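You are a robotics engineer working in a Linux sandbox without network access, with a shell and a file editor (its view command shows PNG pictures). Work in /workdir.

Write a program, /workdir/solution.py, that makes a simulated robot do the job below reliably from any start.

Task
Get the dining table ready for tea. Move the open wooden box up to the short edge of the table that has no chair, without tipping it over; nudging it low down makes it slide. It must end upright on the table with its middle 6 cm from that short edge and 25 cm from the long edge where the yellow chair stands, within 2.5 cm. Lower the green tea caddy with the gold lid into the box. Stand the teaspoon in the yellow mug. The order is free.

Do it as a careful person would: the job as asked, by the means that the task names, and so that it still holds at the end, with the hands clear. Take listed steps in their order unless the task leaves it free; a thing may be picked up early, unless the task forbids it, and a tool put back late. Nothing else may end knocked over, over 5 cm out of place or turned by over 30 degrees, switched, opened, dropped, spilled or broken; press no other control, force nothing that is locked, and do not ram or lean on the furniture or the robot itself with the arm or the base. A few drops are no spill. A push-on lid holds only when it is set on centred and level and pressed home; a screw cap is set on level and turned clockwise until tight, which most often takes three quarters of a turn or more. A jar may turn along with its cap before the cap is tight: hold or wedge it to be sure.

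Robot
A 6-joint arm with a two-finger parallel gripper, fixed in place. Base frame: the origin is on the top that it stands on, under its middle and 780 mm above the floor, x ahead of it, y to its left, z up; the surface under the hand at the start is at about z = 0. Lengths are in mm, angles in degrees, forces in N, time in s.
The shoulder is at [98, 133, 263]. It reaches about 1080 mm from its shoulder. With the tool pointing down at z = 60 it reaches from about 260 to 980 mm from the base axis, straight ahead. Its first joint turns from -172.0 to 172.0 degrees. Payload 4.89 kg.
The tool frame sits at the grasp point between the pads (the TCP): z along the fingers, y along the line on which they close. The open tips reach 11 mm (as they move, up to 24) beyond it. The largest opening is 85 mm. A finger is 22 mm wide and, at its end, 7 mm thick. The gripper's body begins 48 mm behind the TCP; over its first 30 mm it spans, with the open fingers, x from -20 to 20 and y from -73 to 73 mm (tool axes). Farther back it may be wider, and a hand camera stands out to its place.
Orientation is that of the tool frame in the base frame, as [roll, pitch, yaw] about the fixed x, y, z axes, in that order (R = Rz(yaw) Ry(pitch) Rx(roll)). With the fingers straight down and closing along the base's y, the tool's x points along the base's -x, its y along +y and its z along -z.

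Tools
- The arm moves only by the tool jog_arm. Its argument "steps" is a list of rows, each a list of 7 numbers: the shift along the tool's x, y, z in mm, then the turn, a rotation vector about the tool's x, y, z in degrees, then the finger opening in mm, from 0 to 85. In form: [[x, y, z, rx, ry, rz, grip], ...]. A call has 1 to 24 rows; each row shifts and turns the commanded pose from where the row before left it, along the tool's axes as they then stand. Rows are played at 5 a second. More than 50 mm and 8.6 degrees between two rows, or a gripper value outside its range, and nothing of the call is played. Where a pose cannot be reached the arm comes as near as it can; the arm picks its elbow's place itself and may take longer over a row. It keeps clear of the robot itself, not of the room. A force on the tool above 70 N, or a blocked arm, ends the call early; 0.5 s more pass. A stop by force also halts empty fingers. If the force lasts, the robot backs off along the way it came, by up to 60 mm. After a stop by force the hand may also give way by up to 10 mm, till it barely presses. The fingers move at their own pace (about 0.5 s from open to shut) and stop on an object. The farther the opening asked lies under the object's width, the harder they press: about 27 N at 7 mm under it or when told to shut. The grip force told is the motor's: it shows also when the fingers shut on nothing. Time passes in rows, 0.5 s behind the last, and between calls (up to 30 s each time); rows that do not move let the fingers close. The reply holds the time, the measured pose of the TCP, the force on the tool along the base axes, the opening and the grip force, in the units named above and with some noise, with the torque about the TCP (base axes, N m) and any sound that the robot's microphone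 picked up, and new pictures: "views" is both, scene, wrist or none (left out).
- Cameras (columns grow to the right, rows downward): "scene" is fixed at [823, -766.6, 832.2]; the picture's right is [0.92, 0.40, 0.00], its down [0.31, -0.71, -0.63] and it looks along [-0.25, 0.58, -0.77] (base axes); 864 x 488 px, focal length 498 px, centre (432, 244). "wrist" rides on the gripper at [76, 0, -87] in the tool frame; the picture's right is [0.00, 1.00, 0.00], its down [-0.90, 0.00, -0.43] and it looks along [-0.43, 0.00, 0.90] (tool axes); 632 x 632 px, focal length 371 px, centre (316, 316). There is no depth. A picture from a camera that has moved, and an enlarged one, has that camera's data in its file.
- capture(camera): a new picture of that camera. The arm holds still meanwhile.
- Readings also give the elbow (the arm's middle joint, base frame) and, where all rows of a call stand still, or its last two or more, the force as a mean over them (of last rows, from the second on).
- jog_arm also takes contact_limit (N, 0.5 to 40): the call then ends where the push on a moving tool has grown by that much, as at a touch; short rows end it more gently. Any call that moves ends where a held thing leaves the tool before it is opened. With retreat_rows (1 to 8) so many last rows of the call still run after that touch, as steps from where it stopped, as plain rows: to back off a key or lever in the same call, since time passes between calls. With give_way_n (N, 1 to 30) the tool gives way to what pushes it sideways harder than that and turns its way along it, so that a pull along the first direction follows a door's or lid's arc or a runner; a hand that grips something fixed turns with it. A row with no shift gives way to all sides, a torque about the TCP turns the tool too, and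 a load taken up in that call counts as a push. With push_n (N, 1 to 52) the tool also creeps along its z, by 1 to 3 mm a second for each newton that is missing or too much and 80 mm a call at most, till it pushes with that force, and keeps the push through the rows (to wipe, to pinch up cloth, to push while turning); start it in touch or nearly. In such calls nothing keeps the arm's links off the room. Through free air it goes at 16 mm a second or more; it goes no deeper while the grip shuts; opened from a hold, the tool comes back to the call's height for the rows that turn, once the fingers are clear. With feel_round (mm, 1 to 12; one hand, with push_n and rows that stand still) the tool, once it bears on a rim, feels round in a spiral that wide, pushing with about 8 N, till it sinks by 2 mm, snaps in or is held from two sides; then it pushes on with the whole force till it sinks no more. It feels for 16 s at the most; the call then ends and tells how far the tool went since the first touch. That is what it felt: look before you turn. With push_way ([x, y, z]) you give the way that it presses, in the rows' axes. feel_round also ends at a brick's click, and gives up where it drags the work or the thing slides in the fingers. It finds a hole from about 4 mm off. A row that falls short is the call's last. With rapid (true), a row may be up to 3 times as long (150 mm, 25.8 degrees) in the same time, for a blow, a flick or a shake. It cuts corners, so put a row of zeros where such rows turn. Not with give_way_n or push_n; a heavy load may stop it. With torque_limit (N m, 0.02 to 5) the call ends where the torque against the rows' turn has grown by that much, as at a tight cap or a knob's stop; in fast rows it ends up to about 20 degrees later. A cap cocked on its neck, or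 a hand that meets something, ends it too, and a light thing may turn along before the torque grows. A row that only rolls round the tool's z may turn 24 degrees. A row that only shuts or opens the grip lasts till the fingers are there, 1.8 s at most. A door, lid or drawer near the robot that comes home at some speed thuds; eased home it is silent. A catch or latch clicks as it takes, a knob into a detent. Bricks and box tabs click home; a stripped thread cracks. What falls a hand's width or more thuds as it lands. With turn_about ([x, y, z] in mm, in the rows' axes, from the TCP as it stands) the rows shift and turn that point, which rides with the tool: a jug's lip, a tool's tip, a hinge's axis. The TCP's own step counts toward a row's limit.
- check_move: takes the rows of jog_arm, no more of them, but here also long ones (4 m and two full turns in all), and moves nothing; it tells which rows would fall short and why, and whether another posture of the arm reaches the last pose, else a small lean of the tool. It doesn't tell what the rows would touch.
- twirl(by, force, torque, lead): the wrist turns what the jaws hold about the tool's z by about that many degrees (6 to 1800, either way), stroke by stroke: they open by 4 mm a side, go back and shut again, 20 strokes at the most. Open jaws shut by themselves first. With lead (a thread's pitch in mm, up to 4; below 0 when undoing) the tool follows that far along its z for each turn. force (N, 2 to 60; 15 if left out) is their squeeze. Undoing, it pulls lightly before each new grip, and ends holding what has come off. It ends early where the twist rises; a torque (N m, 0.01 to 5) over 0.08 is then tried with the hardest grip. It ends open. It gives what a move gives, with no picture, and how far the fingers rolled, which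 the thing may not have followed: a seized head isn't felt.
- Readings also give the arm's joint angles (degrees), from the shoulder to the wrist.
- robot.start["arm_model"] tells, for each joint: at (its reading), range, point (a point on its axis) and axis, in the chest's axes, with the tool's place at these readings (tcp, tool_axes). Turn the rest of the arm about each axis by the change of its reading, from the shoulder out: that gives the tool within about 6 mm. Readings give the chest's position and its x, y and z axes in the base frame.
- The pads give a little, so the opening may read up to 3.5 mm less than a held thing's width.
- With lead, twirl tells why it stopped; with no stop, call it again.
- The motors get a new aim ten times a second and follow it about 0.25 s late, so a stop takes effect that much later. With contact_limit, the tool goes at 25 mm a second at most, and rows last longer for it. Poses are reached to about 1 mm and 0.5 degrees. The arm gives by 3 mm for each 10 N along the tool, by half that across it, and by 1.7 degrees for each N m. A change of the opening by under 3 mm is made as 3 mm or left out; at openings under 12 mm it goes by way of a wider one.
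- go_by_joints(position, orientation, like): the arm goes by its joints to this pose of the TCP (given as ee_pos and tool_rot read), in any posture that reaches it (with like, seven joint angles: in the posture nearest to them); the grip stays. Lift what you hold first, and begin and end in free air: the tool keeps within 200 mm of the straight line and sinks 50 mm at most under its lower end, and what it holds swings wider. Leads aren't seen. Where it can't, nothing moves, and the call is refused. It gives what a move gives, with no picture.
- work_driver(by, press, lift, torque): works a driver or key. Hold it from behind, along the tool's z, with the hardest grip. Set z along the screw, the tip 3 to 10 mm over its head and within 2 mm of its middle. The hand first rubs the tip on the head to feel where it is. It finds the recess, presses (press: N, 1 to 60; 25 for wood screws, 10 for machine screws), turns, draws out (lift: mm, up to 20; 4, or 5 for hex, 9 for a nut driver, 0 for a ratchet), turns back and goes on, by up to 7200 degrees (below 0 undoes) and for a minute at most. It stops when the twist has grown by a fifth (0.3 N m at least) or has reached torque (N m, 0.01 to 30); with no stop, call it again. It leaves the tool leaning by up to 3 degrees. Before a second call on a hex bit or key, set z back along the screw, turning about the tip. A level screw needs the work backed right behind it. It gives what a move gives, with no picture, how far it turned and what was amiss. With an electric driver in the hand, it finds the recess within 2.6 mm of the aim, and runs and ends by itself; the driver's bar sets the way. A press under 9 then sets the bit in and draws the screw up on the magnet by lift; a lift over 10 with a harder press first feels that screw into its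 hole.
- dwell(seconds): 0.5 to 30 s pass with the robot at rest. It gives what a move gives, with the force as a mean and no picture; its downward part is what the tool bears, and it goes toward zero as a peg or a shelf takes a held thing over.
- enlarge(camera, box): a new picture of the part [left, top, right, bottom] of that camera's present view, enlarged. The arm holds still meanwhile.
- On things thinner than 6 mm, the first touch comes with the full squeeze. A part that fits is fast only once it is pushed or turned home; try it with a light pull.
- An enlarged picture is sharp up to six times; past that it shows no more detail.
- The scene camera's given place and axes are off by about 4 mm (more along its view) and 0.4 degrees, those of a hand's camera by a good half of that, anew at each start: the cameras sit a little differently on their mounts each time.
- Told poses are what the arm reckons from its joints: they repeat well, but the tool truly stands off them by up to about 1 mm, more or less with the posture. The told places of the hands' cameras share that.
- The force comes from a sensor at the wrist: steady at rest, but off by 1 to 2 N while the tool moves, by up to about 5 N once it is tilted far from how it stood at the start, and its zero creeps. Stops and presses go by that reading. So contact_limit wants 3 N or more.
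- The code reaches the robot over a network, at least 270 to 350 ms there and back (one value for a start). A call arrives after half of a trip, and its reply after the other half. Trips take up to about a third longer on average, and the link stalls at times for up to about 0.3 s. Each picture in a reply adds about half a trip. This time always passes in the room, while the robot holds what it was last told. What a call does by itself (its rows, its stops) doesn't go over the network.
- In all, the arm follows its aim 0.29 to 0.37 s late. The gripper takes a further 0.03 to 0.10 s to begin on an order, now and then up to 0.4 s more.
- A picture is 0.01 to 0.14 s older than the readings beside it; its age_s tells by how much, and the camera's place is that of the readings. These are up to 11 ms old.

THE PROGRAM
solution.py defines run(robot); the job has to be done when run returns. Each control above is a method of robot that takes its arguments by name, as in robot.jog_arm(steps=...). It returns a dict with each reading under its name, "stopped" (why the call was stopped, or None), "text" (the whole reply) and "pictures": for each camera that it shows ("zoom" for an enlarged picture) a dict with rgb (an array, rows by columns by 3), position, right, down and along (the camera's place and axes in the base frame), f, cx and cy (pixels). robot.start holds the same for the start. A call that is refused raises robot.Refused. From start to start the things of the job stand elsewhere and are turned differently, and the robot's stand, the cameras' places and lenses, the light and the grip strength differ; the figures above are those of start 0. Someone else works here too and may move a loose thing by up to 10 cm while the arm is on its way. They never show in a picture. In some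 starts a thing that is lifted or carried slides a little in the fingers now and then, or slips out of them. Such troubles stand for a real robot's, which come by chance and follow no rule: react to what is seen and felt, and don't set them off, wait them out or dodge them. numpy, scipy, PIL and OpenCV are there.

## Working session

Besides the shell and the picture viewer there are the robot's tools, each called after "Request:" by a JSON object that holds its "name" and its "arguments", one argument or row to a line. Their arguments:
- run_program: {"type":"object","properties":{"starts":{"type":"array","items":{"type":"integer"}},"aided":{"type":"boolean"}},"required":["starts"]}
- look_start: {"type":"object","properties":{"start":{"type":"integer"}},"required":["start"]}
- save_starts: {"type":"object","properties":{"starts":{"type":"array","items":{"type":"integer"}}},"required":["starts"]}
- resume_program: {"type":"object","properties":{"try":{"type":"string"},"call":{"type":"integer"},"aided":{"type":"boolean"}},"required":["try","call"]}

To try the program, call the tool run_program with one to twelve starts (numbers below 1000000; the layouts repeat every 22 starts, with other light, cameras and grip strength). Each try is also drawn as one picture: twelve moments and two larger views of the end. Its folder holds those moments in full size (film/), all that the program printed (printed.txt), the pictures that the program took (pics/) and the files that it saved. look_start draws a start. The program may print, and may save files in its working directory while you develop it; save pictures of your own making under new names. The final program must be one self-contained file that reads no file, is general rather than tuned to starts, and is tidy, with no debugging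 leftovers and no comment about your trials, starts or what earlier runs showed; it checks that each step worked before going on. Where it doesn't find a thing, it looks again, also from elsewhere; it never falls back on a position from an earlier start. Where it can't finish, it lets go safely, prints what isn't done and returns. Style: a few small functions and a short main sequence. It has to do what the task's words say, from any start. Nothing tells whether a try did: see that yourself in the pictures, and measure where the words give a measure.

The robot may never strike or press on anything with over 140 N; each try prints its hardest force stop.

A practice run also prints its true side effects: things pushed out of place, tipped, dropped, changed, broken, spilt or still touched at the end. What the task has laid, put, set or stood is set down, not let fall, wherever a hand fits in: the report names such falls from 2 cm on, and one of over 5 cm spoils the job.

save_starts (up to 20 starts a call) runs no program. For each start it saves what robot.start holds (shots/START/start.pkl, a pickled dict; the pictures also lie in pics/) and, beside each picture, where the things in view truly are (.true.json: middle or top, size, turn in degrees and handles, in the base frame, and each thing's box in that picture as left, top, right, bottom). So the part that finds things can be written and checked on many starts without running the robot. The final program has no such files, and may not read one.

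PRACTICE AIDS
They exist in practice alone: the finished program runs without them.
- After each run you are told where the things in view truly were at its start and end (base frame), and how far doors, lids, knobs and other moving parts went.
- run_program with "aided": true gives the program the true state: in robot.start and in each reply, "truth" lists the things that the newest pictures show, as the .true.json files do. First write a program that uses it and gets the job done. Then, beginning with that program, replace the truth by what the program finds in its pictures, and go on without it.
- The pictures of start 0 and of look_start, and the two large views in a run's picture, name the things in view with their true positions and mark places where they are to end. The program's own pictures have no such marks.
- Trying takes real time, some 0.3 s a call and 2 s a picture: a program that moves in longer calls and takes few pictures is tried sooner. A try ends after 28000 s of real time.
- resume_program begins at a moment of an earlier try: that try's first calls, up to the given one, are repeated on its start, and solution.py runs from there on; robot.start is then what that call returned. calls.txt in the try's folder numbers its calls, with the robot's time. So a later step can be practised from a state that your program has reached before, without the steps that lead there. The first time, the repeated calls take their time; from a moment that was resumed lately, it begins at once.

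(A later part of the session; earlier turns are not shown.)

```bash
cd /workdir && cat dev/c_task.py
```

```text
# ---------------------------------------------------------------- handling

def roomiest(arm, options, hover, things, purpose):
    """Of (pose, merit) options, the pose that best leaves room to come down to it."""
    rooms = [min(arm.room([raised(pose, height) for height in np.linspace(0, hover, 4)], things),
                 arm.off_body(pose)) for pose, _ in options]
    scores = [min(room, 20) + merit if room > 2 else -np.inf for room, (_, merit) in zip(rooms, options)]
    if max(scores) == -np.inf:
        raise NoRoom(f"there is no room to {purpose}")
    return options[np.argmax(scores)][0]


def free_spots(arm, eyes):
    """Points of the table near the hand, well off its edges, its things and the box's goal."""
    things = {**eyes.things, "goal": eyes.table.goal}
    spots = block((-300, -300, 0), (300, 300, 0), 50) + arm.pose.at * [1, 1, 0]
    return sorted(spots, key=lambda spot: 0.2 * gap(spot, arm.pose.at) - min(
        150, eyes.table.margin(spot), clearance(spot[None], things), gap(spot, arm.pivot) - 300))[:8]


def approach(arm, eyes, name, plan, hover, low=0):
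    """Come down to a pose planned on a thing, which may get moved meanwhile."""
    confirmed = 0
    for _ in range(6):
        arm.travel(raised(plan(arm, eyes), hover), eyes.things)
        if eyes.stayed(name, 15) or confirmed:
            pose = plan(arm, eyes)
            arm.travel(raised(pose, hover), eyes.things)
            if not arm.feel(raised(pose, low)) and (eyes.stayed(name, 7) or confirmed > 1):
                return pose
            arm.move(raised(pose, hover))
        before = eyes[name]
        eyes.inspect(name)
        confirmed = confirmed + 1 if gap(before.at, eyes[name].at) < 12 else 0
        if confirmed > 2:
            break
    raise Trouble(f"the way to the {name} is blocked")


def drag(arm, eyes, name):
    """Draw a lying thing that is hemmed in into the open, with the shut fingertips on top."""
    def plan(arm, eyes):
        top = eyes[name].at + bounds(eyes[name].shape)[1][2] * UP
        options = [(Pose(top - axes @ [aside, 0, tip_reach(0)], axes), -0.2 * abs(tilt) - abs(aside))
                   for heading in range(0, 360, 15) for tilt, aside in ((0, 0), (15, 6), (-15, -6))
                   for axes in [attitude(heading, tilt)]]
        return roomiest(arm, options, 110, eyes.others(name), f"drag the {name}")

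    def openness(shift):
        return min(clearance(points + shift, eyes.others(name)), eyes.table.margin(points + shift).min() + 40)

    arm.grip(0)
    pose = approach(arm, eyes, name, plan, 110, 10)
    if not arm.feel(raised(pose, -12), step=2):
        raise Trouble(f"the fingertips did not find the {name}")
    points = bulk(eyes[name])
    shift = max((70 * way(angle) for angle in range(0, 360, 15)),
                key=lambda shift: 3 * openness(shift / 3) + openness(shift))
    arm.play(arm.path([arm.pose, Pose(arm.pose.at + shift, pose.axes)], 6), push_n=4)
    arm.move(arm.at_height(arm.pose, 160))
    eyes.inspect(name)


def reach_for(arm, eyes, name, opening, plan, hover, low=0):
    """Come down to a lying thing with open fingers; where there is no room, make some first."""
    arm.grip(opening)
    if not attempt(plan, arm, eyes):
        drag(arm, eyes, name)
        arm.grip(opening)
    return approach(arm, eyes, name, plan, hover, low)


def take(arm, eyes, name, opening, widths):
    """Shut the fingers on a thing, which centres it between them, and make sure of the grip."""
    arm.grip(opening)
    if not widths[0] < arm.width < widths[1]:
        raise Trouble(f"the fingers did not get the {name}")
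    place, (at, axes) = eyes.things.pop(name), arm.pose
    yaw = place.yaw + wrap(bearing(axes[:, 1]) - place.yaw, 90)
    fit = Pose((place.at - at) @ axes * [1, 0, 1], axes.T @ turn("z", yaw))
    arm.held = Held(name, place.shape, arm.width, fit, arm.pose)


def set_down(arm, depth, force=4):
    """Lower what is held until it stands."""
    if not arm.feel(raised(arm.pose, -depth), force=force, step=3):
        raise Trouble(f"the {arm.held.name} did not come to stand")


def release(arm, opening):
    arm.grip(opening)
    clear = backed(arm.pose, 60)
    arm.move(clear, arm.at_height(clear, clear.at[2] + 50), step=20)


def put_back(arm, eyes):
    arm.travel(raised(arm.held.origin, 120), eyes.things)
    arm.feel(raised(arm.held.origin, -5), step=5)


def let_go(arm, eyes):
    """Set what is held down on the table, or else right below, and raise the open hand."""
    if arm.held:
        landed = attempt(land_caddy if arm.held.shape.state == "shut" else put_back, arm, eyes)
        if arm.held and not landed:
            arm.feel(raised(arm.pose, -arm.pose.at[2]))
    arm.grip(min(OPEN, max(arm.opening, arm.width + 20)))
    arm.move(arm.at_height(arm.pose, 240))


# ---------------------------------------------------------------- the spoon

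def plan_spoon_grip(arm, eyes):
    """A pinch near the handle's end, tilted toward the bowl as far as there is room."""
    spoon = eyes["spoon"]
    hold = spoon.at - (SPOON_LENGTH / 2 - SPOON_HOLD) * way(spoon.yaw)
    options = [(Pose(hold - axes @ PAD_CORNER, axes), 0.5 * tilt - 0.7 * abs(askew))
               for tilt, askew in product((30, 20, 10, 0, -10), (0, 6, -6, 12, -12))
               for axes in [attitude(spoon.yaw + askew, tilt)]]
    return roomiest(arm, options, 120, eyes.others("spoon"), "pinch the spoon")


def plan_spoon_stand(arm, eyes):
    """The pose that stands the held spoon on the mug's floor, leaning as it will stay."""
    mug, options = eyes["mug"], []
    for aside in range(-120, 121, 20):
        heading = bearing(arm.pivot - mug.at) + aside
        pose = arm.holding([SPOON_LENGTH / 2, 0, 5], mug.at + 12 * way(heading) + MUG_FLOOR * UP,
                           turn("z", heading) @ turn("y", 90 - SPOON_LEAN))
        options.append((pose, -0.05 * abs(aside)))
    return roomiest(arm, options, OVER_MUG, eyes.others("mug"), "stand the spoon in the mug")


def pick_spoon(arm, eyes):
    """Find the table with the fingertips on both sides of the handle, and pinch it."""
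    pose = reach_for(arm, eyes, "spoon", SPOON_OPENING, plan_spoon_grip, 110, 14)
    if not arm.feel(raised(pose, -6), step=2) or arm.pose.at[2] > pose.at[2] + 9:
        raise Trouble("the fingertips did not find the table")
    arm.move(raised(arm.pose, 1))
    take(arm, eyes, "spoon", 0, (4, 18))
    eyes.spoon_was_taken = True
    arm.move(raised(arm.pose, 40), step=15)


def stand_spoon(arm, eyes):
    """Take the spoon by its handle and set it down in the mug, bowl first."""
    eyes.inspect("mug")
    if spoon_stands(eyes):
        return
    pick_spoon(arm, eyes)
    approach(arm, eyes, "mug", plan_spoon_stand, OVER_MUG, 30)
    set_down(arm, 50, force=3)
    eyes.things["spoon"] = eyes["mug"]._replace(shape=STOOD_SPOON)
    release(arm, SPOON_OPENING)
    eyes.inspect("mug")


# ---------------------------------------------------------------- the caddy

def upright_poses(arm, at, yaw):
    """The two poses with the fingers down and closing across a yaw, the less wound one favoured."""
    poses = [Pose(at, attitude(heading)) for heading in (yaw, yaw + 180)]
    return [(pose, -0.01 * abs(arm.posture(pose)[1])) for pose in poses]


def plan_caddy_grip(arm, eyes):
    """The pose that takes the caddy by the two sides that have neither tab nor hinge."""
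    options = upright_poses(arm, eyes["caddy"].at + CADDY_HOLD * UP, eyes["caddy"].yaw)
    return roomiest(arm, options, OVER_BOX, eyes.others("caddy"), "take the caddy")


def plan_caddy_drop(arm, eyes):
    """The pose that stands the caddy amid the box, the fingers toward its ends."""
    options = upright_poses(arm, eyes["box"].at + (CADDY_HOLD + BOX_WALL) * UP, eyes["box"].yaw + 90)
    return roomiest(arm, options, OVER_BOX, eyes.others("box", "caddy"), "lower the caddy into the box")


def lower_caddy(arm, eyes):
    """Lower the caddy into the box until it stands on the box's floor."""
    eyes.inspect("box")
    mend_caddy(arm, eyes)
    if caddy_is_in(eyes):
        return
    arm.grip(OPEN)
    plan_caddy_drop(arm, eyes)
    arm.feel(approach(arm, eyes, "caddy", plan_caddy_grip, 70, 6), step=2)
    take(arm, eyes, "caddy", CADDY_GRIP, (68, 80))
    eyes.lid_in_doubt = True
    arm.move(raised(arm.pose, OVER_BOX), step=15)
    eyes.look()
    approach(arm, eyes, "box", plan_caddy_drop, OVER_BOX, 35)
    set_down(arm, 45, force=5)
    eyes.lid_in_doubt = arm.pose.at[2] > CADDY_HOLD + BOX_WALL + 15
    eyes.things["caddy"] = Place(eyes["box"].at, eyes["box"].yaw + 90, CADDY)
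    release(arm, OPEN)
    eyes.inspect("caddy")


def land_caddy(arm, eyes):
    """Touch down a caddy that may hang by its lid, and draw its hinge back until it stands."""
    arm.held = arm.held._replace(shape=HANGING_CADDY)
    back = -way(bearing(arm.pose.axes @ arm.held.fit.axes[:, 0]))
    options = [(Pose(spot - 40 * back + 150 * UP, arm.pose.axes), -rank)
               for rank, spot in enumerate(free_spots(arm, eyes))]
    pose = roomiest(arm, options, 60, eyes.things, "set the caddy down")
    arm.travel(raised(pose, 60), eyes.things)
    set_down(arm, 150, force=3)
    at, axes = arm.pose
    arm.feel(*[Pose(at + drawn * back - drawn ** 2 / 240 * UP, axes) for drawn in (20, 40, 60)], force=8)


def plan_fallen_grip(arm, eyes):
    """A grip on the lying caddy's body, the hand leaning toward the lid."""
    caddy = eyes["caddy"]
    at = caddy.at + 5 * way(caddy.yaw) + 63 * UP
    options = [(Pose(at, attitude(caddy.yaw, -35)), 5), (Pose(at, attitude(caddy.yaw + 180, 35)), 0)]
    return roomiest(arm, options, 65, eyes.others("caddy"), "take the fallen caddy")


def right_caddy(arm, eyes):
    """Lift a fallen caddy, turn its lid up and set it down."""
    reach_for(arm, eyes, "caddy", OPEN, plan_fallen_grip, 65)
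    take(arm, eyes, "caddy", CADDY_GRIP, (66, 80))
    arm.move(raised(arm.pose, 50), step=15)
    options = [(arm.holding(FOOT, spot, turn("z", yaw) @ turn("y", -90)), -rank)
               for rank, spot in enumerate(free_spots(arm, eyes)) for yaw in range(0, 360, 30)]
    pose = roomiest(arm, options, 110, eyes.things, "stand the caddy up")
    spot = pose.at + pose.axes @ (arm.held.fit.at + arm.held.fit.axes @ FOOT)
    arm.travel(raised(pose, 40), eyes.things)
    set_down(arm, 55)
    eyes.things["caddy"] = Place(spot, 0, CADDY)
    release(arm, OPEN)


def shut_caddy(arm, eyes):
    """Sweep an open lid shut from behind its hinge, and press it home."""
    caddy = eyes["caddy"]
    hinge = caddy.at + turn("z", caddy.yaw) @ HINGE + BOX_WALL * caddy_is_in(eyes) * UP
    axes = attitude(bearing(arm.pivot - caddy.at))
    stops = [Pose(hinge + ahead * way(caddy.yaw) + (up + tip_reach(0)) * UP, axes)
             for ahead, up in ((-75, 95), (-75, 55), (20, 55), (42, 35), (52, 15), (52, -5))]
    arm.grip(0)
    arm.travel(stops[0], eyes.things)
    arm.feel(*stops[1:], force=7, step=4)
    eyes.lid_in_doubt = arm.pose.at[2] > stops[-2].at[2]
    arm.move(arm.at_height(arm.pose, 220))


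def mend_caddy(arm, eyes):
    """Make sure that the caddy stands with its lid shut; after a slip it may not."""
    for _ in range(4):
        eyes.inspect("caddy")
        if caddy_is_shut(eyes):
            return
        (right_caddy if eyes.state("caddy") == "fallen" else shut_caddy)(arm, eyes)
    raise Trouble("the caddy does not stand with its lid shut")


# ---------------------------------------------------------------- the box

def box_track(box, goal, side):
    """The box's places on a gentle curve that ends level with the goal, or at it."""
    most = abs((goal.at - box.at) @ way(box.yaw + side)) / 8
    twist = np.clip(wrap(goal.yaw - box.yaw, 180), -most, most)
    ahead = turn("z", box.yaw + side + twist / 2)
    length = max(1, (goal.at - box.at) @ way(box.yaw + side + twist))
    swerve = np.clip((goal.at - box.at) @ ahead[:, 1] / length, -length / 2400, length / 2400)
    track = []
    for part in np.linspace(0, 1, 12):
        bow = part * (1 - part)
        aside = swerve * part ** 2 * (3 - 2 * part) - np.radians(twist) * bow / 2
        track.append(Place(box.at + length * ahead @ [part, aside, 0],
                           box.yaw + twist * part + np.degrees(6 * swerve * bow), BOX))
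    return track


def pushing(box, side, lean, opening, back=0):
    """The pose with the fingertips low on a wall of the box, or so far back from it.

    Open fingers push on the rear wall; shut ones reach into the box and push on its front wall.
    """
    half = (BOX_WIDTH if side % 180 else BOX_LENGTH) / 2
    depth, height = (half, 12) if opening else (BOX_WALL - half, 24 + 1.1 * abs(lean))
    axes = attitude(box.yaw + side + 180, -15, lean)
    tips = axes @ [-11, 0, tip_reach(opening)] * [1, 1, 0]
    lowest = (hand_points(opening) @ axes[2]).min()
    return Pose(box.at - (depth + back) * way(box.yaw + side) - tips + (height - lowest) * UP, axes)


def rate_push(arm, box, goal, side, things):
    """A push on one wall: its merit (< 0: no room), its poses, and the box's new place."""
    track, options = box_track(box, goal, side), []
    swept = np.vstack([bulk(place) for place in track])
    for lean in (0, 15, -15, 30, -30) if arm.opening else (0, 8, -8, 15, -15):
        poses = [pushing(box, side, lean, arm.opening, 14)]
        poses += [pushing(place, side, lean, arm.opening) for place in track]
        room = arm.room(poses + [raised(poses[0], 60), raised(poses[0], 110), raised(poses[-1], 110)], things)
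        options.append((min(room, clearance(swept, things), 20) - 0.2 * abs(lean), poses, track[-1]))
    return max(options, key=lambda option: option[0])


def bystanders(eyes):
    return eyes.others("box", "caddy" if caddy_is_in(eyes) else None)


def choose_side(arm, eyes):
    """The way of the first of the one or two pushes that take the box to its goal."""
    box, goal, things = eyes["box"], eyes.table.goal, bystanders(eyes)
    misses = {side: (goal.at - box.at) @ way(box.yaw + side) for side in (0, 180, 90, 270)}
    sides = [side for side, miss in misses.items() if miss >= min(5, max(misses.values()))]
    options = []
    for rank, side in enumerate(sides):
        merit, _, after = rate_push(arm, box, goal, side, things)
        rest = [rate_push(arm, after, goal, other, things)[0] for other in sides
                if other != side and gap(after.at, goal.at) > 5]
        if merit > 0:
            options.append((min([merit, *rest]) - 5 * rank, box.yaw + side))
    if not options:
        raise NoRoom("there is no room to push the box")
    return max(options)[1]


def plan_push(arm, eyes, heading):
    """The poses of a push that moves the box toward a heading, and the box's new place."""
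    box = eyes["box"]
    side = 90 * round((heading - box.yaw) / 90)
    merit, poses, after = rate_push(arm, box, eyes.table.goal, side, bystanders(eyes))
    if merit < -5:
        raise Trouble("there is no longer room for the push")
    return poses, after


def slide_box(arm, eyes):
    """Nudge the box low down, along and then toward the short edge; from inside if need be."""
    for _ in range(6):
        eyes.inspect("box")
        if box_is_there(eyes, 6):
            return
        arm.grip(PUSH_OPENING)
        if not caddy_is_in(eyes) and not attempt(choose_side, arm, eyes):
            arm.grip(0)
        heading = choose_side(arm, eyes)
        approach(arm, eyes, "box", lambda arm, eyes: plan_push(arm, eyes, heading)[0][0], 110)
        poses, after = plan_push(arm, eyes, heading)
        if arm.feel(*poses[1:], force=15, step=15):
            raise Trouble("the box met something")
        clear = Pose(arm.pose.at + 14 * way(bearing(arm.pose.axes[:, 0])), arm.pose.axes)
        arm.move(clear, arm.at_height(clear, clear.at[2] + 110), step=25)
        if caddy_is_in(eyes):
            eyes.things["caddy"] = eyes["caddy"]._replace(at=after.at)
        eyes.things["box"] = after


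# ---------------------------------------------------------------- the job

def spoon_stands(eyes):
    return eyes.state("spoon") == "stood"


def caddy_is_in(eyes):
    both_seen = {"caddy", "box"} <= eyes.things.keys()
    return both_seen and clearance(eyes["caddy"].at[None], {"box": eyes["box"]}) < -25


def caddy_is_shut(eyes):
    return eyes.state("caddy") == "shut" and not eyes.lid_in_doubt


def caddy_is_done(eyes):
    return caddy_is_in(eyes) and caddy_is_shut(eyes)


def box_is_there(eyes, tolerance=14):
    return "box" in eyes.things and gap(eyes["box"].at, eyes.table.goal.at) < tolerance


STEPS = [("stand the teaspoon in the mug", stand_spoon, spoon_stands),
         ("lower the caddy into the box", lower_caddy, caddy_is_done),
         ("move the box to the table's edge", slide_box, box_is_there)]


def attempt(step, *arguments):
    """Run a step; tell whether it went through."""
    try:
        step(*arguments)
    except Trouble as trouble:
        print(f"Trouble: {trouble}.")
        return False
    return True


def persist(step, is_done, arm, eyes):
    """Try a step until it is done or has no room; after each trouble let go and take stock."""
    for _ in range(4):
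        try:
            if not is_done(eyes):
                step(arm, eyes)
        except Trouble as trouble:
            print(f"Trouble: {trouble}.")
            attempt(let_go, arm, eyes)
            attempt(eyes.survey)
            if isinstance(trouble, NoRoom):
                return


def run(robot):
    arm = Arm(robot)
    eyes = Eyes(robot, arm)
    attempt(eyes.survey)
    for _ in range(4):
        for _, step, is_done in STEPS:
            persist(step, is_done, arm, eyes)
        if not attempt(eyes.review):
            attempt(eyes.survey)
        undone = [words for words, _, is_done in STEPS if not is_done(eyes)]
        if not undone:
            break
    print("Not done: " + "; ".join(undone) if undone else "The table is ready for tea.")
```

```bash
cd /workdir && cat dev/a_geom.py dev/b_sight.py
```

```text
"""Get the table ready for tea: spoon into the mug, caddy into the box, box to the edge.

Lengths are in mm and angles in degrees. Places lie on the table top, z = 0.
"""
from collections import namedtuple
from copy import copy
from functools import lru_cache
from itertools import product

import cv2
import numpy as np
from scipy.optimize import minimize
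from scipy.spatial.transform import Rotation

UP = np.array([0.0, 0.0, 1.0])
QUARTERS = (0, 90, 180, 270)
FROM_SHORT_EDGE, FROM_LONG_EDGE = 56, 258   # the aim: 60 and 250 are asked, within 25

BOX_LENGTH, BOX_WIDTH, BOX_HEIGHT, BOX_WALL = 200, 110, 85, 6
CADDY_WIDTH, LID_WIDTH, CADDY_HEIGHT = 72, 75.4, 102
HINGE = np.array([-38.0, 0, 96])        # of the caddy's lid, whose tab points along x
FOOT = np.array([-51.0, 0, 37])         # the bottom of a fallen caddy, whose lid points along x
MUG_RADIUS, MUG_HEIGHT, MUG_FLOOR = 39, 92, 4
SPOON_LENGTH = 134

OPEN, PUSH_OPENING, SPOON_OPENING, CADDY_GRIP = 85, 60, 32, 60
OVER_MUG, OVER_BOX = MUG_HEIGHT + 25, BOX_HEIGHT + 20
SPOON_HOLD = 22                         # from the handle's end
SPOON_LEAN = 20                         # from upright, as it is set into the mug
PAD_CORNER = np.array([-11.0, 0, 23])   # the fingertips' rear corner, in tool axes
CADDY_HOLD = 71                         # so deep that the fingertips get the body, not just the lid

Pose = namedtuple("Pose", "at axes")
# How a thing looks in one state: convex parts, each with a paint, the hindmost first.
Shape = namedtuple("Shape", "state parts")
# A thing's middle, and the way of its length, its lid, its handle or its bowl.
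Place = namedtuple("Place", "at yaw shape", defaults=[None])
# A thing in the fingers: its pose in tool axes, and the tool's pose where it was taken.
Held = namedtuple("Held", "name shape width fit origin")


class Trouble(Exception):
    """A step did not go as planned."""


class NoRoom(Trouble):
    """A step cannot be done while the things stand as they do."""


# ---------------------------------------------------------------- geometry

def turn(axis, angle):
    return Rotation.from_euler(axis, angle, degrees=True).as_matrix()


def wrap(angle, period=360):
    return (angle + period / 2) % period - period / 2


def way(angle):
    return np.array([np.cos(np.radians(angle)), np.sin(np.radians(angle)), 0.0])


def bearing(vector):
    return np.degrees(np.arctan2(vector[1], vector[0]))


def gap(a, b):
    return np.linalg.norm((a - b)[..., :2], axis=-1)


def attitude(heading, tilt=0, lean=0):
    """Fingers down, camera toward heading; tilt swings them to the camera, lean sideways."""
    return turn("z", heading) @ np.diag([1.0, -1, -1]) @ turn("x", lean) @ turn("y", tilt)


def raised(pose, height):
    return Pose(pose.at + height * UP, pose.axes)


def backed(pose, distance):
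    return Pose(pose.at - distance * pose.axes[:, 2], pose.axes)


def placed(parts, at, axes):
    return [(paint, at + points @ axes.T) for paint, points in parts]


def parts_at(place):
    return placed(place.shape.parts, place.at, turn("z", place.yaw))


def bounds(shape):
    points = np.vstack([points for _, points in shape.parts])
    return points.min(axis=0), points.max(axis=0)


def block(low, high, spacing=1000):
    """Points of a cuboid: its corners, or a grid of the given spacing."""
    counts = np.ceil(np.abs(np.subtract(high, low)) / spacing).astype(int) + 1
    return np.array(list(product(*map(np.linspace, low, high, counts))))


def bulk(place):
    """Points that fill the cuboid around a thing."""
    return place.at + block(*bounds(place.shape), 25) @ turn("z", place.yaw).T


def tip_reach(opening):
    return np.interp(opening, [0, 32, 55, 72, 85], [24, 23, 20, 16, 11])


def finger_blocks(opening, spacing=1000):
    """Cuboids that enclose the fingers and the palm, in tool axes."""
    half, tip = opening / 2, tip_reach(opening)
    finger = [block((-11, half, tip - 22), (11, half + 8, tip), spacing),
              block((-13, half, tip - 32), (13, half + 18, tip - 22), spacing),
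              block((-19, half, -48), (19, half + 30, tip - 32), spacing),
              block((-20, 0, -78), (20, 50 + 0.55 * half, -48), spacing)]
    return finger + [part * [1, -1, 1] for part in finger]


@lru_cache(maxsize=None)
def hand_points(opening):
    """Points that fill the gripper and its camera, in tool axes."""
    return np.vstack([*finger_blocks(opening, 14),
                      block((-28, -40, -200), (28, 40, -78), 25),
                      block((-40, -25, -200), (40, 25, -78), 25),
                      block((-56, -16, -115), (-32, 16, -79), 16),
                      block((40, -13, -115), (98, 13, -81), 16)])


def clearance(points, things):
    """The least distance from the points to the cuboids around the things; < 0: inside."""
    least = 1000.0
    for place in things.values():
        low, high = bounds(place.shape)
        local = (points - place.at) @ turn("z", place.yaw)
        beyond = np.maximum((low - local) - 1000 * UP, local - high)
        apart = np.linalg.norm(np.maximum(beyond, 0), axis=1) + np.minimum(beyond.max(axis=1), 0)
        least = min(least, apart.min())
    return least


# ---------------------------------------------------------------- the arm

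class Arm:
    """Moves the tool between poses of the base frame and knows what it can reach."""

    def __init__(self, robot):
        self.robot, self.state, self.opening, self.held = robot, robot.start, OPEN, None
        model = robot.start["arm_model"]
        points = np.array(model["point"]) + robot.start["chest position"]
        across = np.array(model["axis"][1])
        links = np.linalg.norm(np.cross(np.diff(points, axis=0), across), axis=1)
        tool = np.array(model["tcp"]) + robot.start["chest position"]
        centre = points[6] + (points[5] - points[6]) @ model["axis"][6] * np.array(model["axis"][6])
        self.pivot = points[0]
        self.offset = (centre - self.pivot) @ across
        self.stretch = links[2] + links[3]
        self.wrist = np.linalg.norm(centre - points[5])
        self.hand = np.linalg.norm(tool - centre)

    @property
    def pose(self):
        axes = Rotation.from_euler("xyz", self.state["tool_rot"], degrees=True).as_matrix()
        return Pose(np.array(self.state["ee_pos"]), axes)

    @property
    def width(self):
        return self.state["grip_width"]

    def load(self):
        """Points that fill what is held, in tool axes."""
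        if not self.held:
            return np.empty((0, 3))
        return self.held.fit.at + block(*bounds(self.held.shape), 20) @ self.held.fit.axes.T

    def holding(self, point, at, axes):
        """The tool's pose that gives the held thing these axes, with this point of it there."""
        tool = axes @ self.held.fit.axes.T
        return Pose(at - axes @ point - tool @ self.held.fit.at, tool)

    def posture(self, pose):
        """The first and last joint's angles, the spare stretch, and the wrist's housings."""
        x, _, z = pose.axes.T
        centre = pose.at - self.hand * z
        swing = bearing(centre - self.pivot) - np.degrees(
            np.arcsin(min(1, self.offset / gap(centre, self.pivot))))
        across = way(swing + 90)
        link = np.cross(z, across) / np.linalg.norm(np.cross(z, across))
        knee = centre - self.wrist * link
        roll = np.degrees(np.arctan2(np.cross(x, link) @ z, -link @ x))
        spare = self.stretch - np.linalg.norm(knee - self.offset * across - self.pivot)
        housings = np.array([centre, knee, knee - 70 * across, knee - 140 * across])
        return swing, roll, spare, housings

    def leeway(self, pose):
        """How far a pose is from the limits of the arm's stretch and of its last joint."""
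        _, roll, spare, _ = self.posture(pose)
        return min(spare - 7, 2 * (171 - abs(roll)))

    def off_body(self, pose):
        """How far a low pose is from those in which the arm would meet the robot's body."""
        swing, _, _, housings = self.posture(pose)
        radii = gap(housings, self.pivot)
        off_stand = np.maximum(radii - 360, housings[:, 2] - 190).min()
        return min(5 * (104 - abs(swing)), radii[0] - 285, off_stand)

    def room(self, poses, things):
        """How far hand, wrist and load stay off the things at these poses; < 0: no way."""
        leeway = min(map(self.leeway, poses))
        points = np.vstack([hand_points(self.opening), self.load()])
        hand = np.vstack([pose.at + points @ pose.axes.T for pose in poses])
        housings = np.vstack([self.posture(pose)[3] for pose in poses])
        return min(5 * leeway, clearance(hand, things), clearance(housings, things) - 55,
                   housings[:, 2].min() - 55)

    def unwound(self, pose):
        """Radius, bearing, height, swing from upright, and heading as the wrist winds it."""
        axis = np.cross(pose.axes[:, 2], UP)
        sine = np.linalg.norm(axis)
        swing = axis / max(sine, 1e-9) * np.arctan2(sine, -pose.axes[2, 2])
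        heading = bearing(Rotation.from_rotvec(-swing).apply(pose.axes[:, 0]))
        first, roll, _, _ = self.posture(pose)
        wound = first + 180 - roll
        return np.r_[gap(pose.at, self.pivot), bearing(pose.at - self.pivot), pose.at[2],
                     swing, wound + wrap(heading - wound)]

    def around(self, radius, angle, height):
        return self.pivot * [1, 1, 0] + radius * way(angle) + height * UP

    def path(self, stops, step=45):
        """Poses from stop to stop, on arcs around the base, near enough to each other to be rows."""
        poses, states = list(stops[:1]), np.array([self.unwound(stop) for stop in stops])
        for first, last in zip(states, states[1:]):
            change = last - first
            length = np.linalg.norm(change[:3] * [1, np.radians(max(first[0], last[0])), 1])
            angle = np.degrees(np.linalg.norm(change[3:6])) + abs(change[6])
            poses += [Pose(self.around(*state[:3]),
                           Rotation.from_rotvec(state[3:6]).as_matrix() @ attitude(state[6]))
                      for state in np.linspace(first, last, int(max(length / step, angle / 8)) + 2)[1:]]
        return poses

    def play(self, poses, **options):
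        """Send the poses as rows; tell whether the robot stopped them."""
        rows = [[*(a.axes.T @ (b.at - a.at)),
                 *Rotation.from_matrix(a.axes.T @ b.axes).as_rotvec(degrees=True), self.opening]
                for a, b in zip(poses, poses[1:] + poses[-1:])]
        for first in range(0, len(rows), 24):
            steps = np.array(rows[first:first + 24], float).tolist()
            try:
                self.state = self.robot.jog_arm(steps=steps, **options)
            except self.robot.Refused as refusal:
                raise Trouble(f"a move was refused ({refusal})") from refusal
            if self.held and self.width < self.held.width - 4:
                name, self.held = self.held.name, None
                raise Trouble(f"the {name} slipped out of the fingers")
            if self.state["stopped"]:
                return True
        return False

    def move(self, *stops, step=45):
        """Go through free air by way of these poses."""
        if self.play(self.path([self.pose, *stops], min(step, 25 if self.held else 45))):
            raise Trouble(f"the arm was stopped ({self.state['stopped']})")
        if np.linalg.norm(self.pose.at - stops[-1].at) > 8:
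            raise Trouble("the arm fell short of its aim")

    def feel(self, *stops, force=4, step=8):
        """Go slowly by way of these poses; tell whether the tool met something."""
        return self.play(self.path([self.pose, *stops], step), contact_limit=force)

    def at_height(self, pose, height):
        """The pose raised to a height, and drawn in toward the base if it takes that."""
        inward = way(bearing(self.pivot - pose.at))
        top = raised(pose, max(0, height - pose.at[2]))
        options = [Pose(top.at + back * inward, pose.axes) for back in range(0, 100, 5)]
        return next((option for option in options if self.leeway(option) > -2), top)

    def travel(self, end, things):
        """Go up, across and down to a pose, no higher than it takes to clear the things."""
        best = None
        for height in range(0, 400, 20):
            tops = [self.at_height(pose, height) for pose in (self.pose, end)]
            room = self.room(self.path(tops, 25), things)
            if best is None or room > best[0] + 1:
                best = room, tops
            if room >= 18:
                break
        if best[0] < -15:
            raise Trouble("there is no free way for the arm")
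        self.move(*best[1], end)

    def grip(self, opening):
        if opening > self.opening:
            self.held = None
        if opening != self.opening:
            self.opening = opening
            self.play([self.pose] * 2)


# ---------------------------------------------------------------- pictures

TABLE, WOOD, GOLD, GREEN, BLUE, PALE, GREY = range(7)

# How much each of these colours speaks for or against a kind of surface.
PAINTS = {"wood": (-2, 1, 0.4, 0.2, -1, 0.7, -0.3),
          "gold": (-1, -0.5, 1, -0.5, -1, 0.4, 0.1),
          "tilted gold": (-0.7, 0.4, 0.8, -0.7, -1, 0.4, 0),
          "green": (-1, -0.3, 0.2, 1, -1, 0.2, 0),
          "glaze": (-1, -0.3, 1, -1, -1, 0.8, 0.2),
          "china": (-1, 0, 0.4, -1, -1, 1, 1),
          "steel": (-1, 0, 0.7, 0, -1, 1, 1),
          "not steel": (0, 0, -0.7, 0, 0, -1, -1),
          "any": (0, 0, 0, 0, 0, 0, 0)}


def oval(length, width, height, ahead=0):
    return np.array([way(angle) * [length, width, 0] + [ahead, 0, height] for angle in range(0, 360, 20)])


def tin(width, low, high):
    """A square block with rounded corners."""
    return np.array([(width / 2 - 6) * np.sign(way(angle)) + 6 * way(angle) + height * UP
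                     for angle in range(15, 360, 30) for height in (low, high)])


def open_caddy(angle):
    axes, lid = turn("y", -angle), [("tilted gold", CADDY.parts[-1][1])]
    return Shape("open", CADDY.parts[:1] + placed(lid, HINGE - axes @ HINGE, axes))


def swung_caddy(angle):
    axes = turn("y", angle)
    return placed(CADDY.parts[:1], HINGE - axes @ HINGE, axes) + CADDY.parts[1:]


def fallen_caddy(order):
    parts = [CADDY.parts[0], ("tilted gold", CADDY.parts[-1][1])]
    return Shape("fallen", placed(parts[::order], FOOT, turn("y", 90)))


BOX = Shape("upright", [("wood", block((-BOX_LENGTH / 2, -BOX_WIDTH / 2, 0),
                                       (BOX_LENGTH / 2, BOX_WIDTH / 2, BOX_HEIGHT)))])
MUG = Shape("upright", [("glaze", block((36, -6, 68), (66, 6, 78))),
                        ("glaze", block((64, -6, 36), (74, 6, 70))),
                        ("glaze", np.vstack([oval(36, 36, 2), oval(MUG_RADIUS, MUG_RADIUS, MUG_HEIGHT)])),
                        ("china", oval(35, 35, MUG_HEIGHT))])
CADDY = Shape("shut", [("green", tin(CADDY_WIDTH, 0, 92)),
                       ("gold", block((36, -11.5, 94), (45, 11.5, 97))),
                       ("gold", tin(LID_WIDTH, 92, CADDY_HEIGHT - 1))])
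HANGING_CADDY = Shape("hanging", [("any", block((-110, -38, -100), (45, 38, CADDY_HEIGHT)))])
SPOON = Shape("lying", [("not steel", np.vstack([block((-73, -12, 2), (-72, 12, 2)), oval(28, 21, 6, 46)])),
                        ("steel", np.array([[-67, -5.5, 2], [-67, 5.5, 2], [26, 3.2, 11], [26, -3.2, 11]])),
                        ("steel", oval(21, 13.5, 7, 46))])
STOOD_SPOON = Shape("stood", [("any", oval(55, 55, 130))])
CADDIES = [CADDY, *map(open_caddy, (35, 55, 80, 105)), fallen_caddy(1), fallen_caddy(-1)]
SHAPES = {"box": [BOX], "caddy": CADDIES, "mug": [MUG], "spoon": [SPOON]}
LEAST_FIT = {"box": 0.4, "caddy": 0.4, "mug": 0.25, "spoon": 0.4}
LOOKALIKES = {"box": [], "caddy": [], "mug": ["box", "caddy"], "spoon": ["box", "caddy", "mug"]}


def hsv(rgb, white):
    balanced = cv2.GaussianBlur(np.float32(rgb / white / 255), (3, 3), 0.6)
    return cv2.split(cv2.cvtColor(balanced, cv2.COLOR_RGB2HSV))


def calibrate(pictures, pose):
    """The grey floor's colour, the table's saturation, and how far aside the camera truly sits."""
    rgb = np.vstack([picture["rgb"][::4, ::4] for picture in pictures])
    high, low = rgb.max(axis=2), rgb.min(axis=2)
    white = np.median(rgb[(low > 70) & (high < 250) & (low > 0.72 * high)], axis=0)
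    white /= white.mean()
    hue, saturation, _ = hsv(rgb, white)
    vivid = np.median(saturation[(hue < 28) & (saturation > 0.35)])

    last = pictures[-1]
    right, down, depth = np.array([last["right"], last["down"], last["along"]]) @ (pose.at - last["position"])
    row = int(last["cy"] + last["f"] * down / depth)
    brightest = np.max([picture["rgb"][row - 35:row + 55].max(axis=2) for picture in pictures], axis=0)
    fingers = brightest < 0.62 * np.median(brightest)
    mirror = max(range(-40, 41), key=lambda shift: (fingers & np.roll(fingers[:, ::-1], shift, axis=1)).sum())
    return white, vivid, np.clip(right - mirror / 2 * depth / last["f"], -4, 4)


class View:
    """A wrist picture, sorted by colour; where the fingers are it has none."""

    def __init__(self, picture, pose, opening, calibration):
        white, vivid, aside = calibration
        self.eye = picture["position"] + aside * np.array(picture["right"])
        lens = [[picture["f"], 0, picture["cx"] - 0.5], [0, picture["f"], picture["cy"] - 0.5], [0, 0, 1]]
        self.matrix = np.array(lens) @ [picture["right"], picture["down"], picture["along"]]
        hue, saturation, value = hsv(picture["rgb"], white)
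        hues = [24, 33, 38, 44, 60, 80, 170, 200, 300, 330]
        order = np.array([TABLE, WOOD, WOOD, GOLD, GOLD, GREEN, GREEN, BLUE, BLUE, TABLE])
        saturation *= value / (value + 0.03) / vivid
        strong, tinted = (np.interp(saturation, ramp, [0, 1]) for ramp in ([0.45, 0.65], [0.15, 0.3]))
        shares = np.array([np.interp(hue, hues, order == colour) for colour in range(PALE)])
        pale = (tinted - strong) * (shares[WOOD] + shares[GOLD])
        self.colours = np.float32([*(strong * shares), pale, 1 - strong - pale])
        self.hide(pose.at + part @ pose.axes.T for part in finger_blocks(opening))
        brightness = cv2.GaussianBlur(np.log(np.float32(picture["rgb"]) + 50), (0, 0), 1.5)
        self.edges = np.hypot(*np.gradient(brightness, axis=(0, 1))).mean(axis=2)

    def hide(self, solids):
        """Take the colours out of the picture where these solids are in the way."""
        mask = np.zeros(self.colours.shape[1:], np.uint8)
        for points in solids:
            fill(mask, self.pixels(points), 1)
        self.colours *= 1 - cv2.dilate(mask, np.ones((9, 9)))

    def pixels(self, points):
        seen = (points - self.eye) @ self.matrix.T
        return seen[:, :2] / np.maximum(seen[:, 2:], 5)

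    def ground(self, pixels, height):
        rays = np.c_[pixels, np.ones(len(pixels))] @ np.linalg.inv(self.matrix).T
        return self.eye + rays * (height - self.eye[2]) / np.minimum(rays[:, 2:], -1e-6)

    def sample(self, image, points):
        """What an image of this view holds toward these points."""
        column, row = np.round(self.pixels(points)).astype(int).T
        inside = (column >= 0) & (column < image.shape[-1]) & (row >= 0) & (row < image.shape[-2])
        return image[..., row * inside, column * inside] * inside

    def match(self, parts):
        """How many pixels speak for these painted parts, and how many could."""
        outlines = [self.pixels(points) for _, points in parts]
        corners, size = np.vstack(outlines), self.colours.shape[:0:-1]
        left, top = np.clip(corners.min(axis=0), 0, size).astype(int)
        right, bottom = np.clip(corners.max(axis=0) + 2, 0, size).astype(int)
        if left == right or top == bottom:
            return np.zeros(2)
        labels = np.full((bottom - top, right - left), len(parts), np.uint8)
        for label, outline in enumerate(outlines):
            fill(labels, outline - [left, top], label)
        masks = np.float32(labels.ravel() == np.arange(len(parts))[:, None])
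        counts = masks @ self.colours[:, top:bottom, left:right].reshape(len(self.colours), -1).T
        paints = np.array([PAINTS[paint] for paint, _ in parts])
        return np.array([(counts * paints).sum(), counts.sum(axis=1) @ paints.max(axis=1)])

    def over(self, table, height):
        """This view without the pixels that nothing so high on the table could cover."""
        shape = self.colours.shape[1:]
        pixels = np.argwhere(np.ones(shape))[:, ::-1]
        margins = [table.margin(self.ground(pixels, z)) for z in (0, height)]
        view = copy(self)
        view.colours = self.colours * (np.maximum(*margins) > max(12 - height / 3, -14)).reshape(shape)
        return view

    def patches(self, paint, height):
        """The middles and long ways of the larger patches of a paint."""
        mask = np.uint8(np.tensordot(PAINTS[paint], self.colours, 1) > 0.35)
        _, labels, sizes, _ = cv2.connectedComponentsWithStats(cv2.medianBlur(mask, 3))
        places = []
        for label in 1 + np.argsort(-sizes[1:, cv2.CC_STAT_AREA])[:8]:
            if sizes[label, cv2.CC_STAT_AREA] > 60:
                points = self.ground(np.argwhere(labels == label)[:, ::-1], height)
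                middle, _, angle = cv2.minAreaRect(np.float32(points[:, :2]))
                places.append(Place(np.r_[middle, 0], angle))
        return places


def fill(image, outline, value):
    hull = cv2.convexHull(np.int32(np.clip(outline, -5000, 5000) * 16))
    cv2.fillConvexPoly(image, hull, value, shift=4)


def agreement(views, place):
    """How many pixels speak for a thing at this place, and how many could."""
    parts = parts_at(place)
    return sum(view.match(parts) for view in views)


def share(count, possible):
    return count / (possible + 100)


def likeliest(views, places):
    return max(places, key=lambda place: agreement(views, place)[0], default=None)


def polish(views, start, step, stiffness=0, bar=0):
    """The best place near a given one; each mm off costs the stiffness, each pixel the bar."""
    def shifted(change):
        return Place(start.at + change * [1, 1, 0], start.yaw + change[2], start.shape)

    def cost(change):
        return stiffness * np.linalg.norm(change) + agreement(views, shifted(change)) @ [-1, bar]

    options = {"initial_simplex": step * np.eye(4, 3, -1), "xatol": step / 20, "fatol": np.inf}
    return shifted(minimize(cost, np.zeros(3), method="Nelder-Mead", options=options).x)


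def roam(views, place, reach):
    """The likeliest of the places at any yaw on a coarse grid around a given one."""
    shifts = block((-reach, -reach, 0), (reach, reach, 0), 20)
    return likeliest(views, [Place(place.at + shift, place.yaw + angle, place.shape)
                             for shift in shifts for angle in range(0, 360, 30)])


def support(views, place):
    """The agreement with a place that each view may see a little off, as the camera's pose errs."""
    near = [place._replace(at=place.at + shift) for shift in block((-6, -6, 0), (6, 6, 0), 3)]
    return sum(agreement([view], likeliest([view], near)) for view in views)


def find(name, views, table, hints=()):
    """Where and how a thing stands on the table; None if nothing in the pictures fits it."""
    def best_of(places):
        return max((place for place in places if table.margin(place.at) > 25),
                   key=lambda place: support(views, place)[0], default=None)

    shapes, places = SHAPES[name], []
    views = [view.over(table, max(bounds(shape)[1][2] for shape in shapes)) for view in views]
    heights = {paint: points[:, 2].mean() for paint, points in shapes[0].parts if paint != "not steel"}
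    patches = [patch for view in views for paint, height in heights.items()
               for patch in view.patches(paint, height) if table.margin(patch.at) > 0]
    for shape in shapes:
        starts = [roam(views, start._replace(shape=shape), 0) for start in [*hints, *patches]]
        starts.sort(key=lambda start: -agreement(views, start)[0])
        if rough := best_of(polish(views, start, 8) for start in starts[:36 // len(shapes)]):
            rough = best_of([rough, polish(views, roam(views, rough, 40), 8)])
            places += [polish(views, rough._replace(yaw=rough.yaw + quarter), 4) for quarter in QUARTERS]
    best = best_of(places)
    return best if best and share(*support(views, best)) > LEAST_FIT[name] else None


class Table:
    """The table's end that has no chair: its edges, and where the box is to stand."""

    def __init__(self, views, pivot):
        points = block((-1300, -1300, 0), (1300, 1300, 0), 5) + pivot * [1, 1, 0]
        colours = sum(view.sample(view.colours, points) for view in views)
        seen = colours.sum(axis=0) > 0.5
        points, colours = points[seen], colours[:, seen] / colours[:, seen].sum(axis=0)
        votes = colours[TABLE] - colours[BLUE] - colours[GREY]
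        middle = np.median(points[votes > 0.5], axis=0)
        yaw = max(np.arange(0, 90, 2.0), key=lambda yaw: self.edges(points[::7], votes[::7], middle, yaw)[0])
        yaw = max(yaw + np.arange(-2, 2, 0.2), key=lambda yaw: self.edges(points, votes, middle, yaw)[0])
        _, self.ways, self.limits = self.edges(points, votes, middle, yaw)
        beyond = points @ self.ways.T - self.limits
        strips = (beyond > 20) & (beyond < 350) & (np.roll(beyond, 1, 1) < 0) & (np.roll(beyond, -1, 1) < 0)
        yellow, blue = (colours[[GOLD, BLUE]] @ strips) / (strips.sum(axis=0) + 1)
        free = np.argmin(np.where(strips.sum(axis=0) > 3000, yellow + blue, 2))
        chair = max((free + 1) % 4, (free - 1) % 4, key=lambda side: yellow[side])
        self.goal = Place((self.limits[free] - FROM_SHORT_EDGE) * self.ways[free]
                          + (self.limits[chair] - FROM_LONG_EDGE) * self.ways[chair],
                          bearing(self.ways[chair]), BOX)

    @staticmethod
    def edges(points, votes, middle, yaw):
        """The rectangle of this yaw that holds the most votes: their sum, and its sides."""
        ways = np.array([way(yaw + quarter) for quarter in QUARTERS])
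        spans, limits = (points - middle) @ ways.T, np.full(4, 250)
        for side in 2 * [0, 1, 2, 3]:
            within = np.delete(spans < limits, side, axis=1).all(axis=1) & (spans[:, side] > 0)
            limits[side] = np.bincount(spans[within, side].astype(int), votes[within]).cumsum().argmax() + 1
        return votes[(spans < limits).all(axis=1)].sum(), ways, limits + ways @ middle

    def margin(self, points):
        """How far inside the table's edges the points lie."""
        return (self.limits - points @ self.ways.T).min(axis=-1)
```

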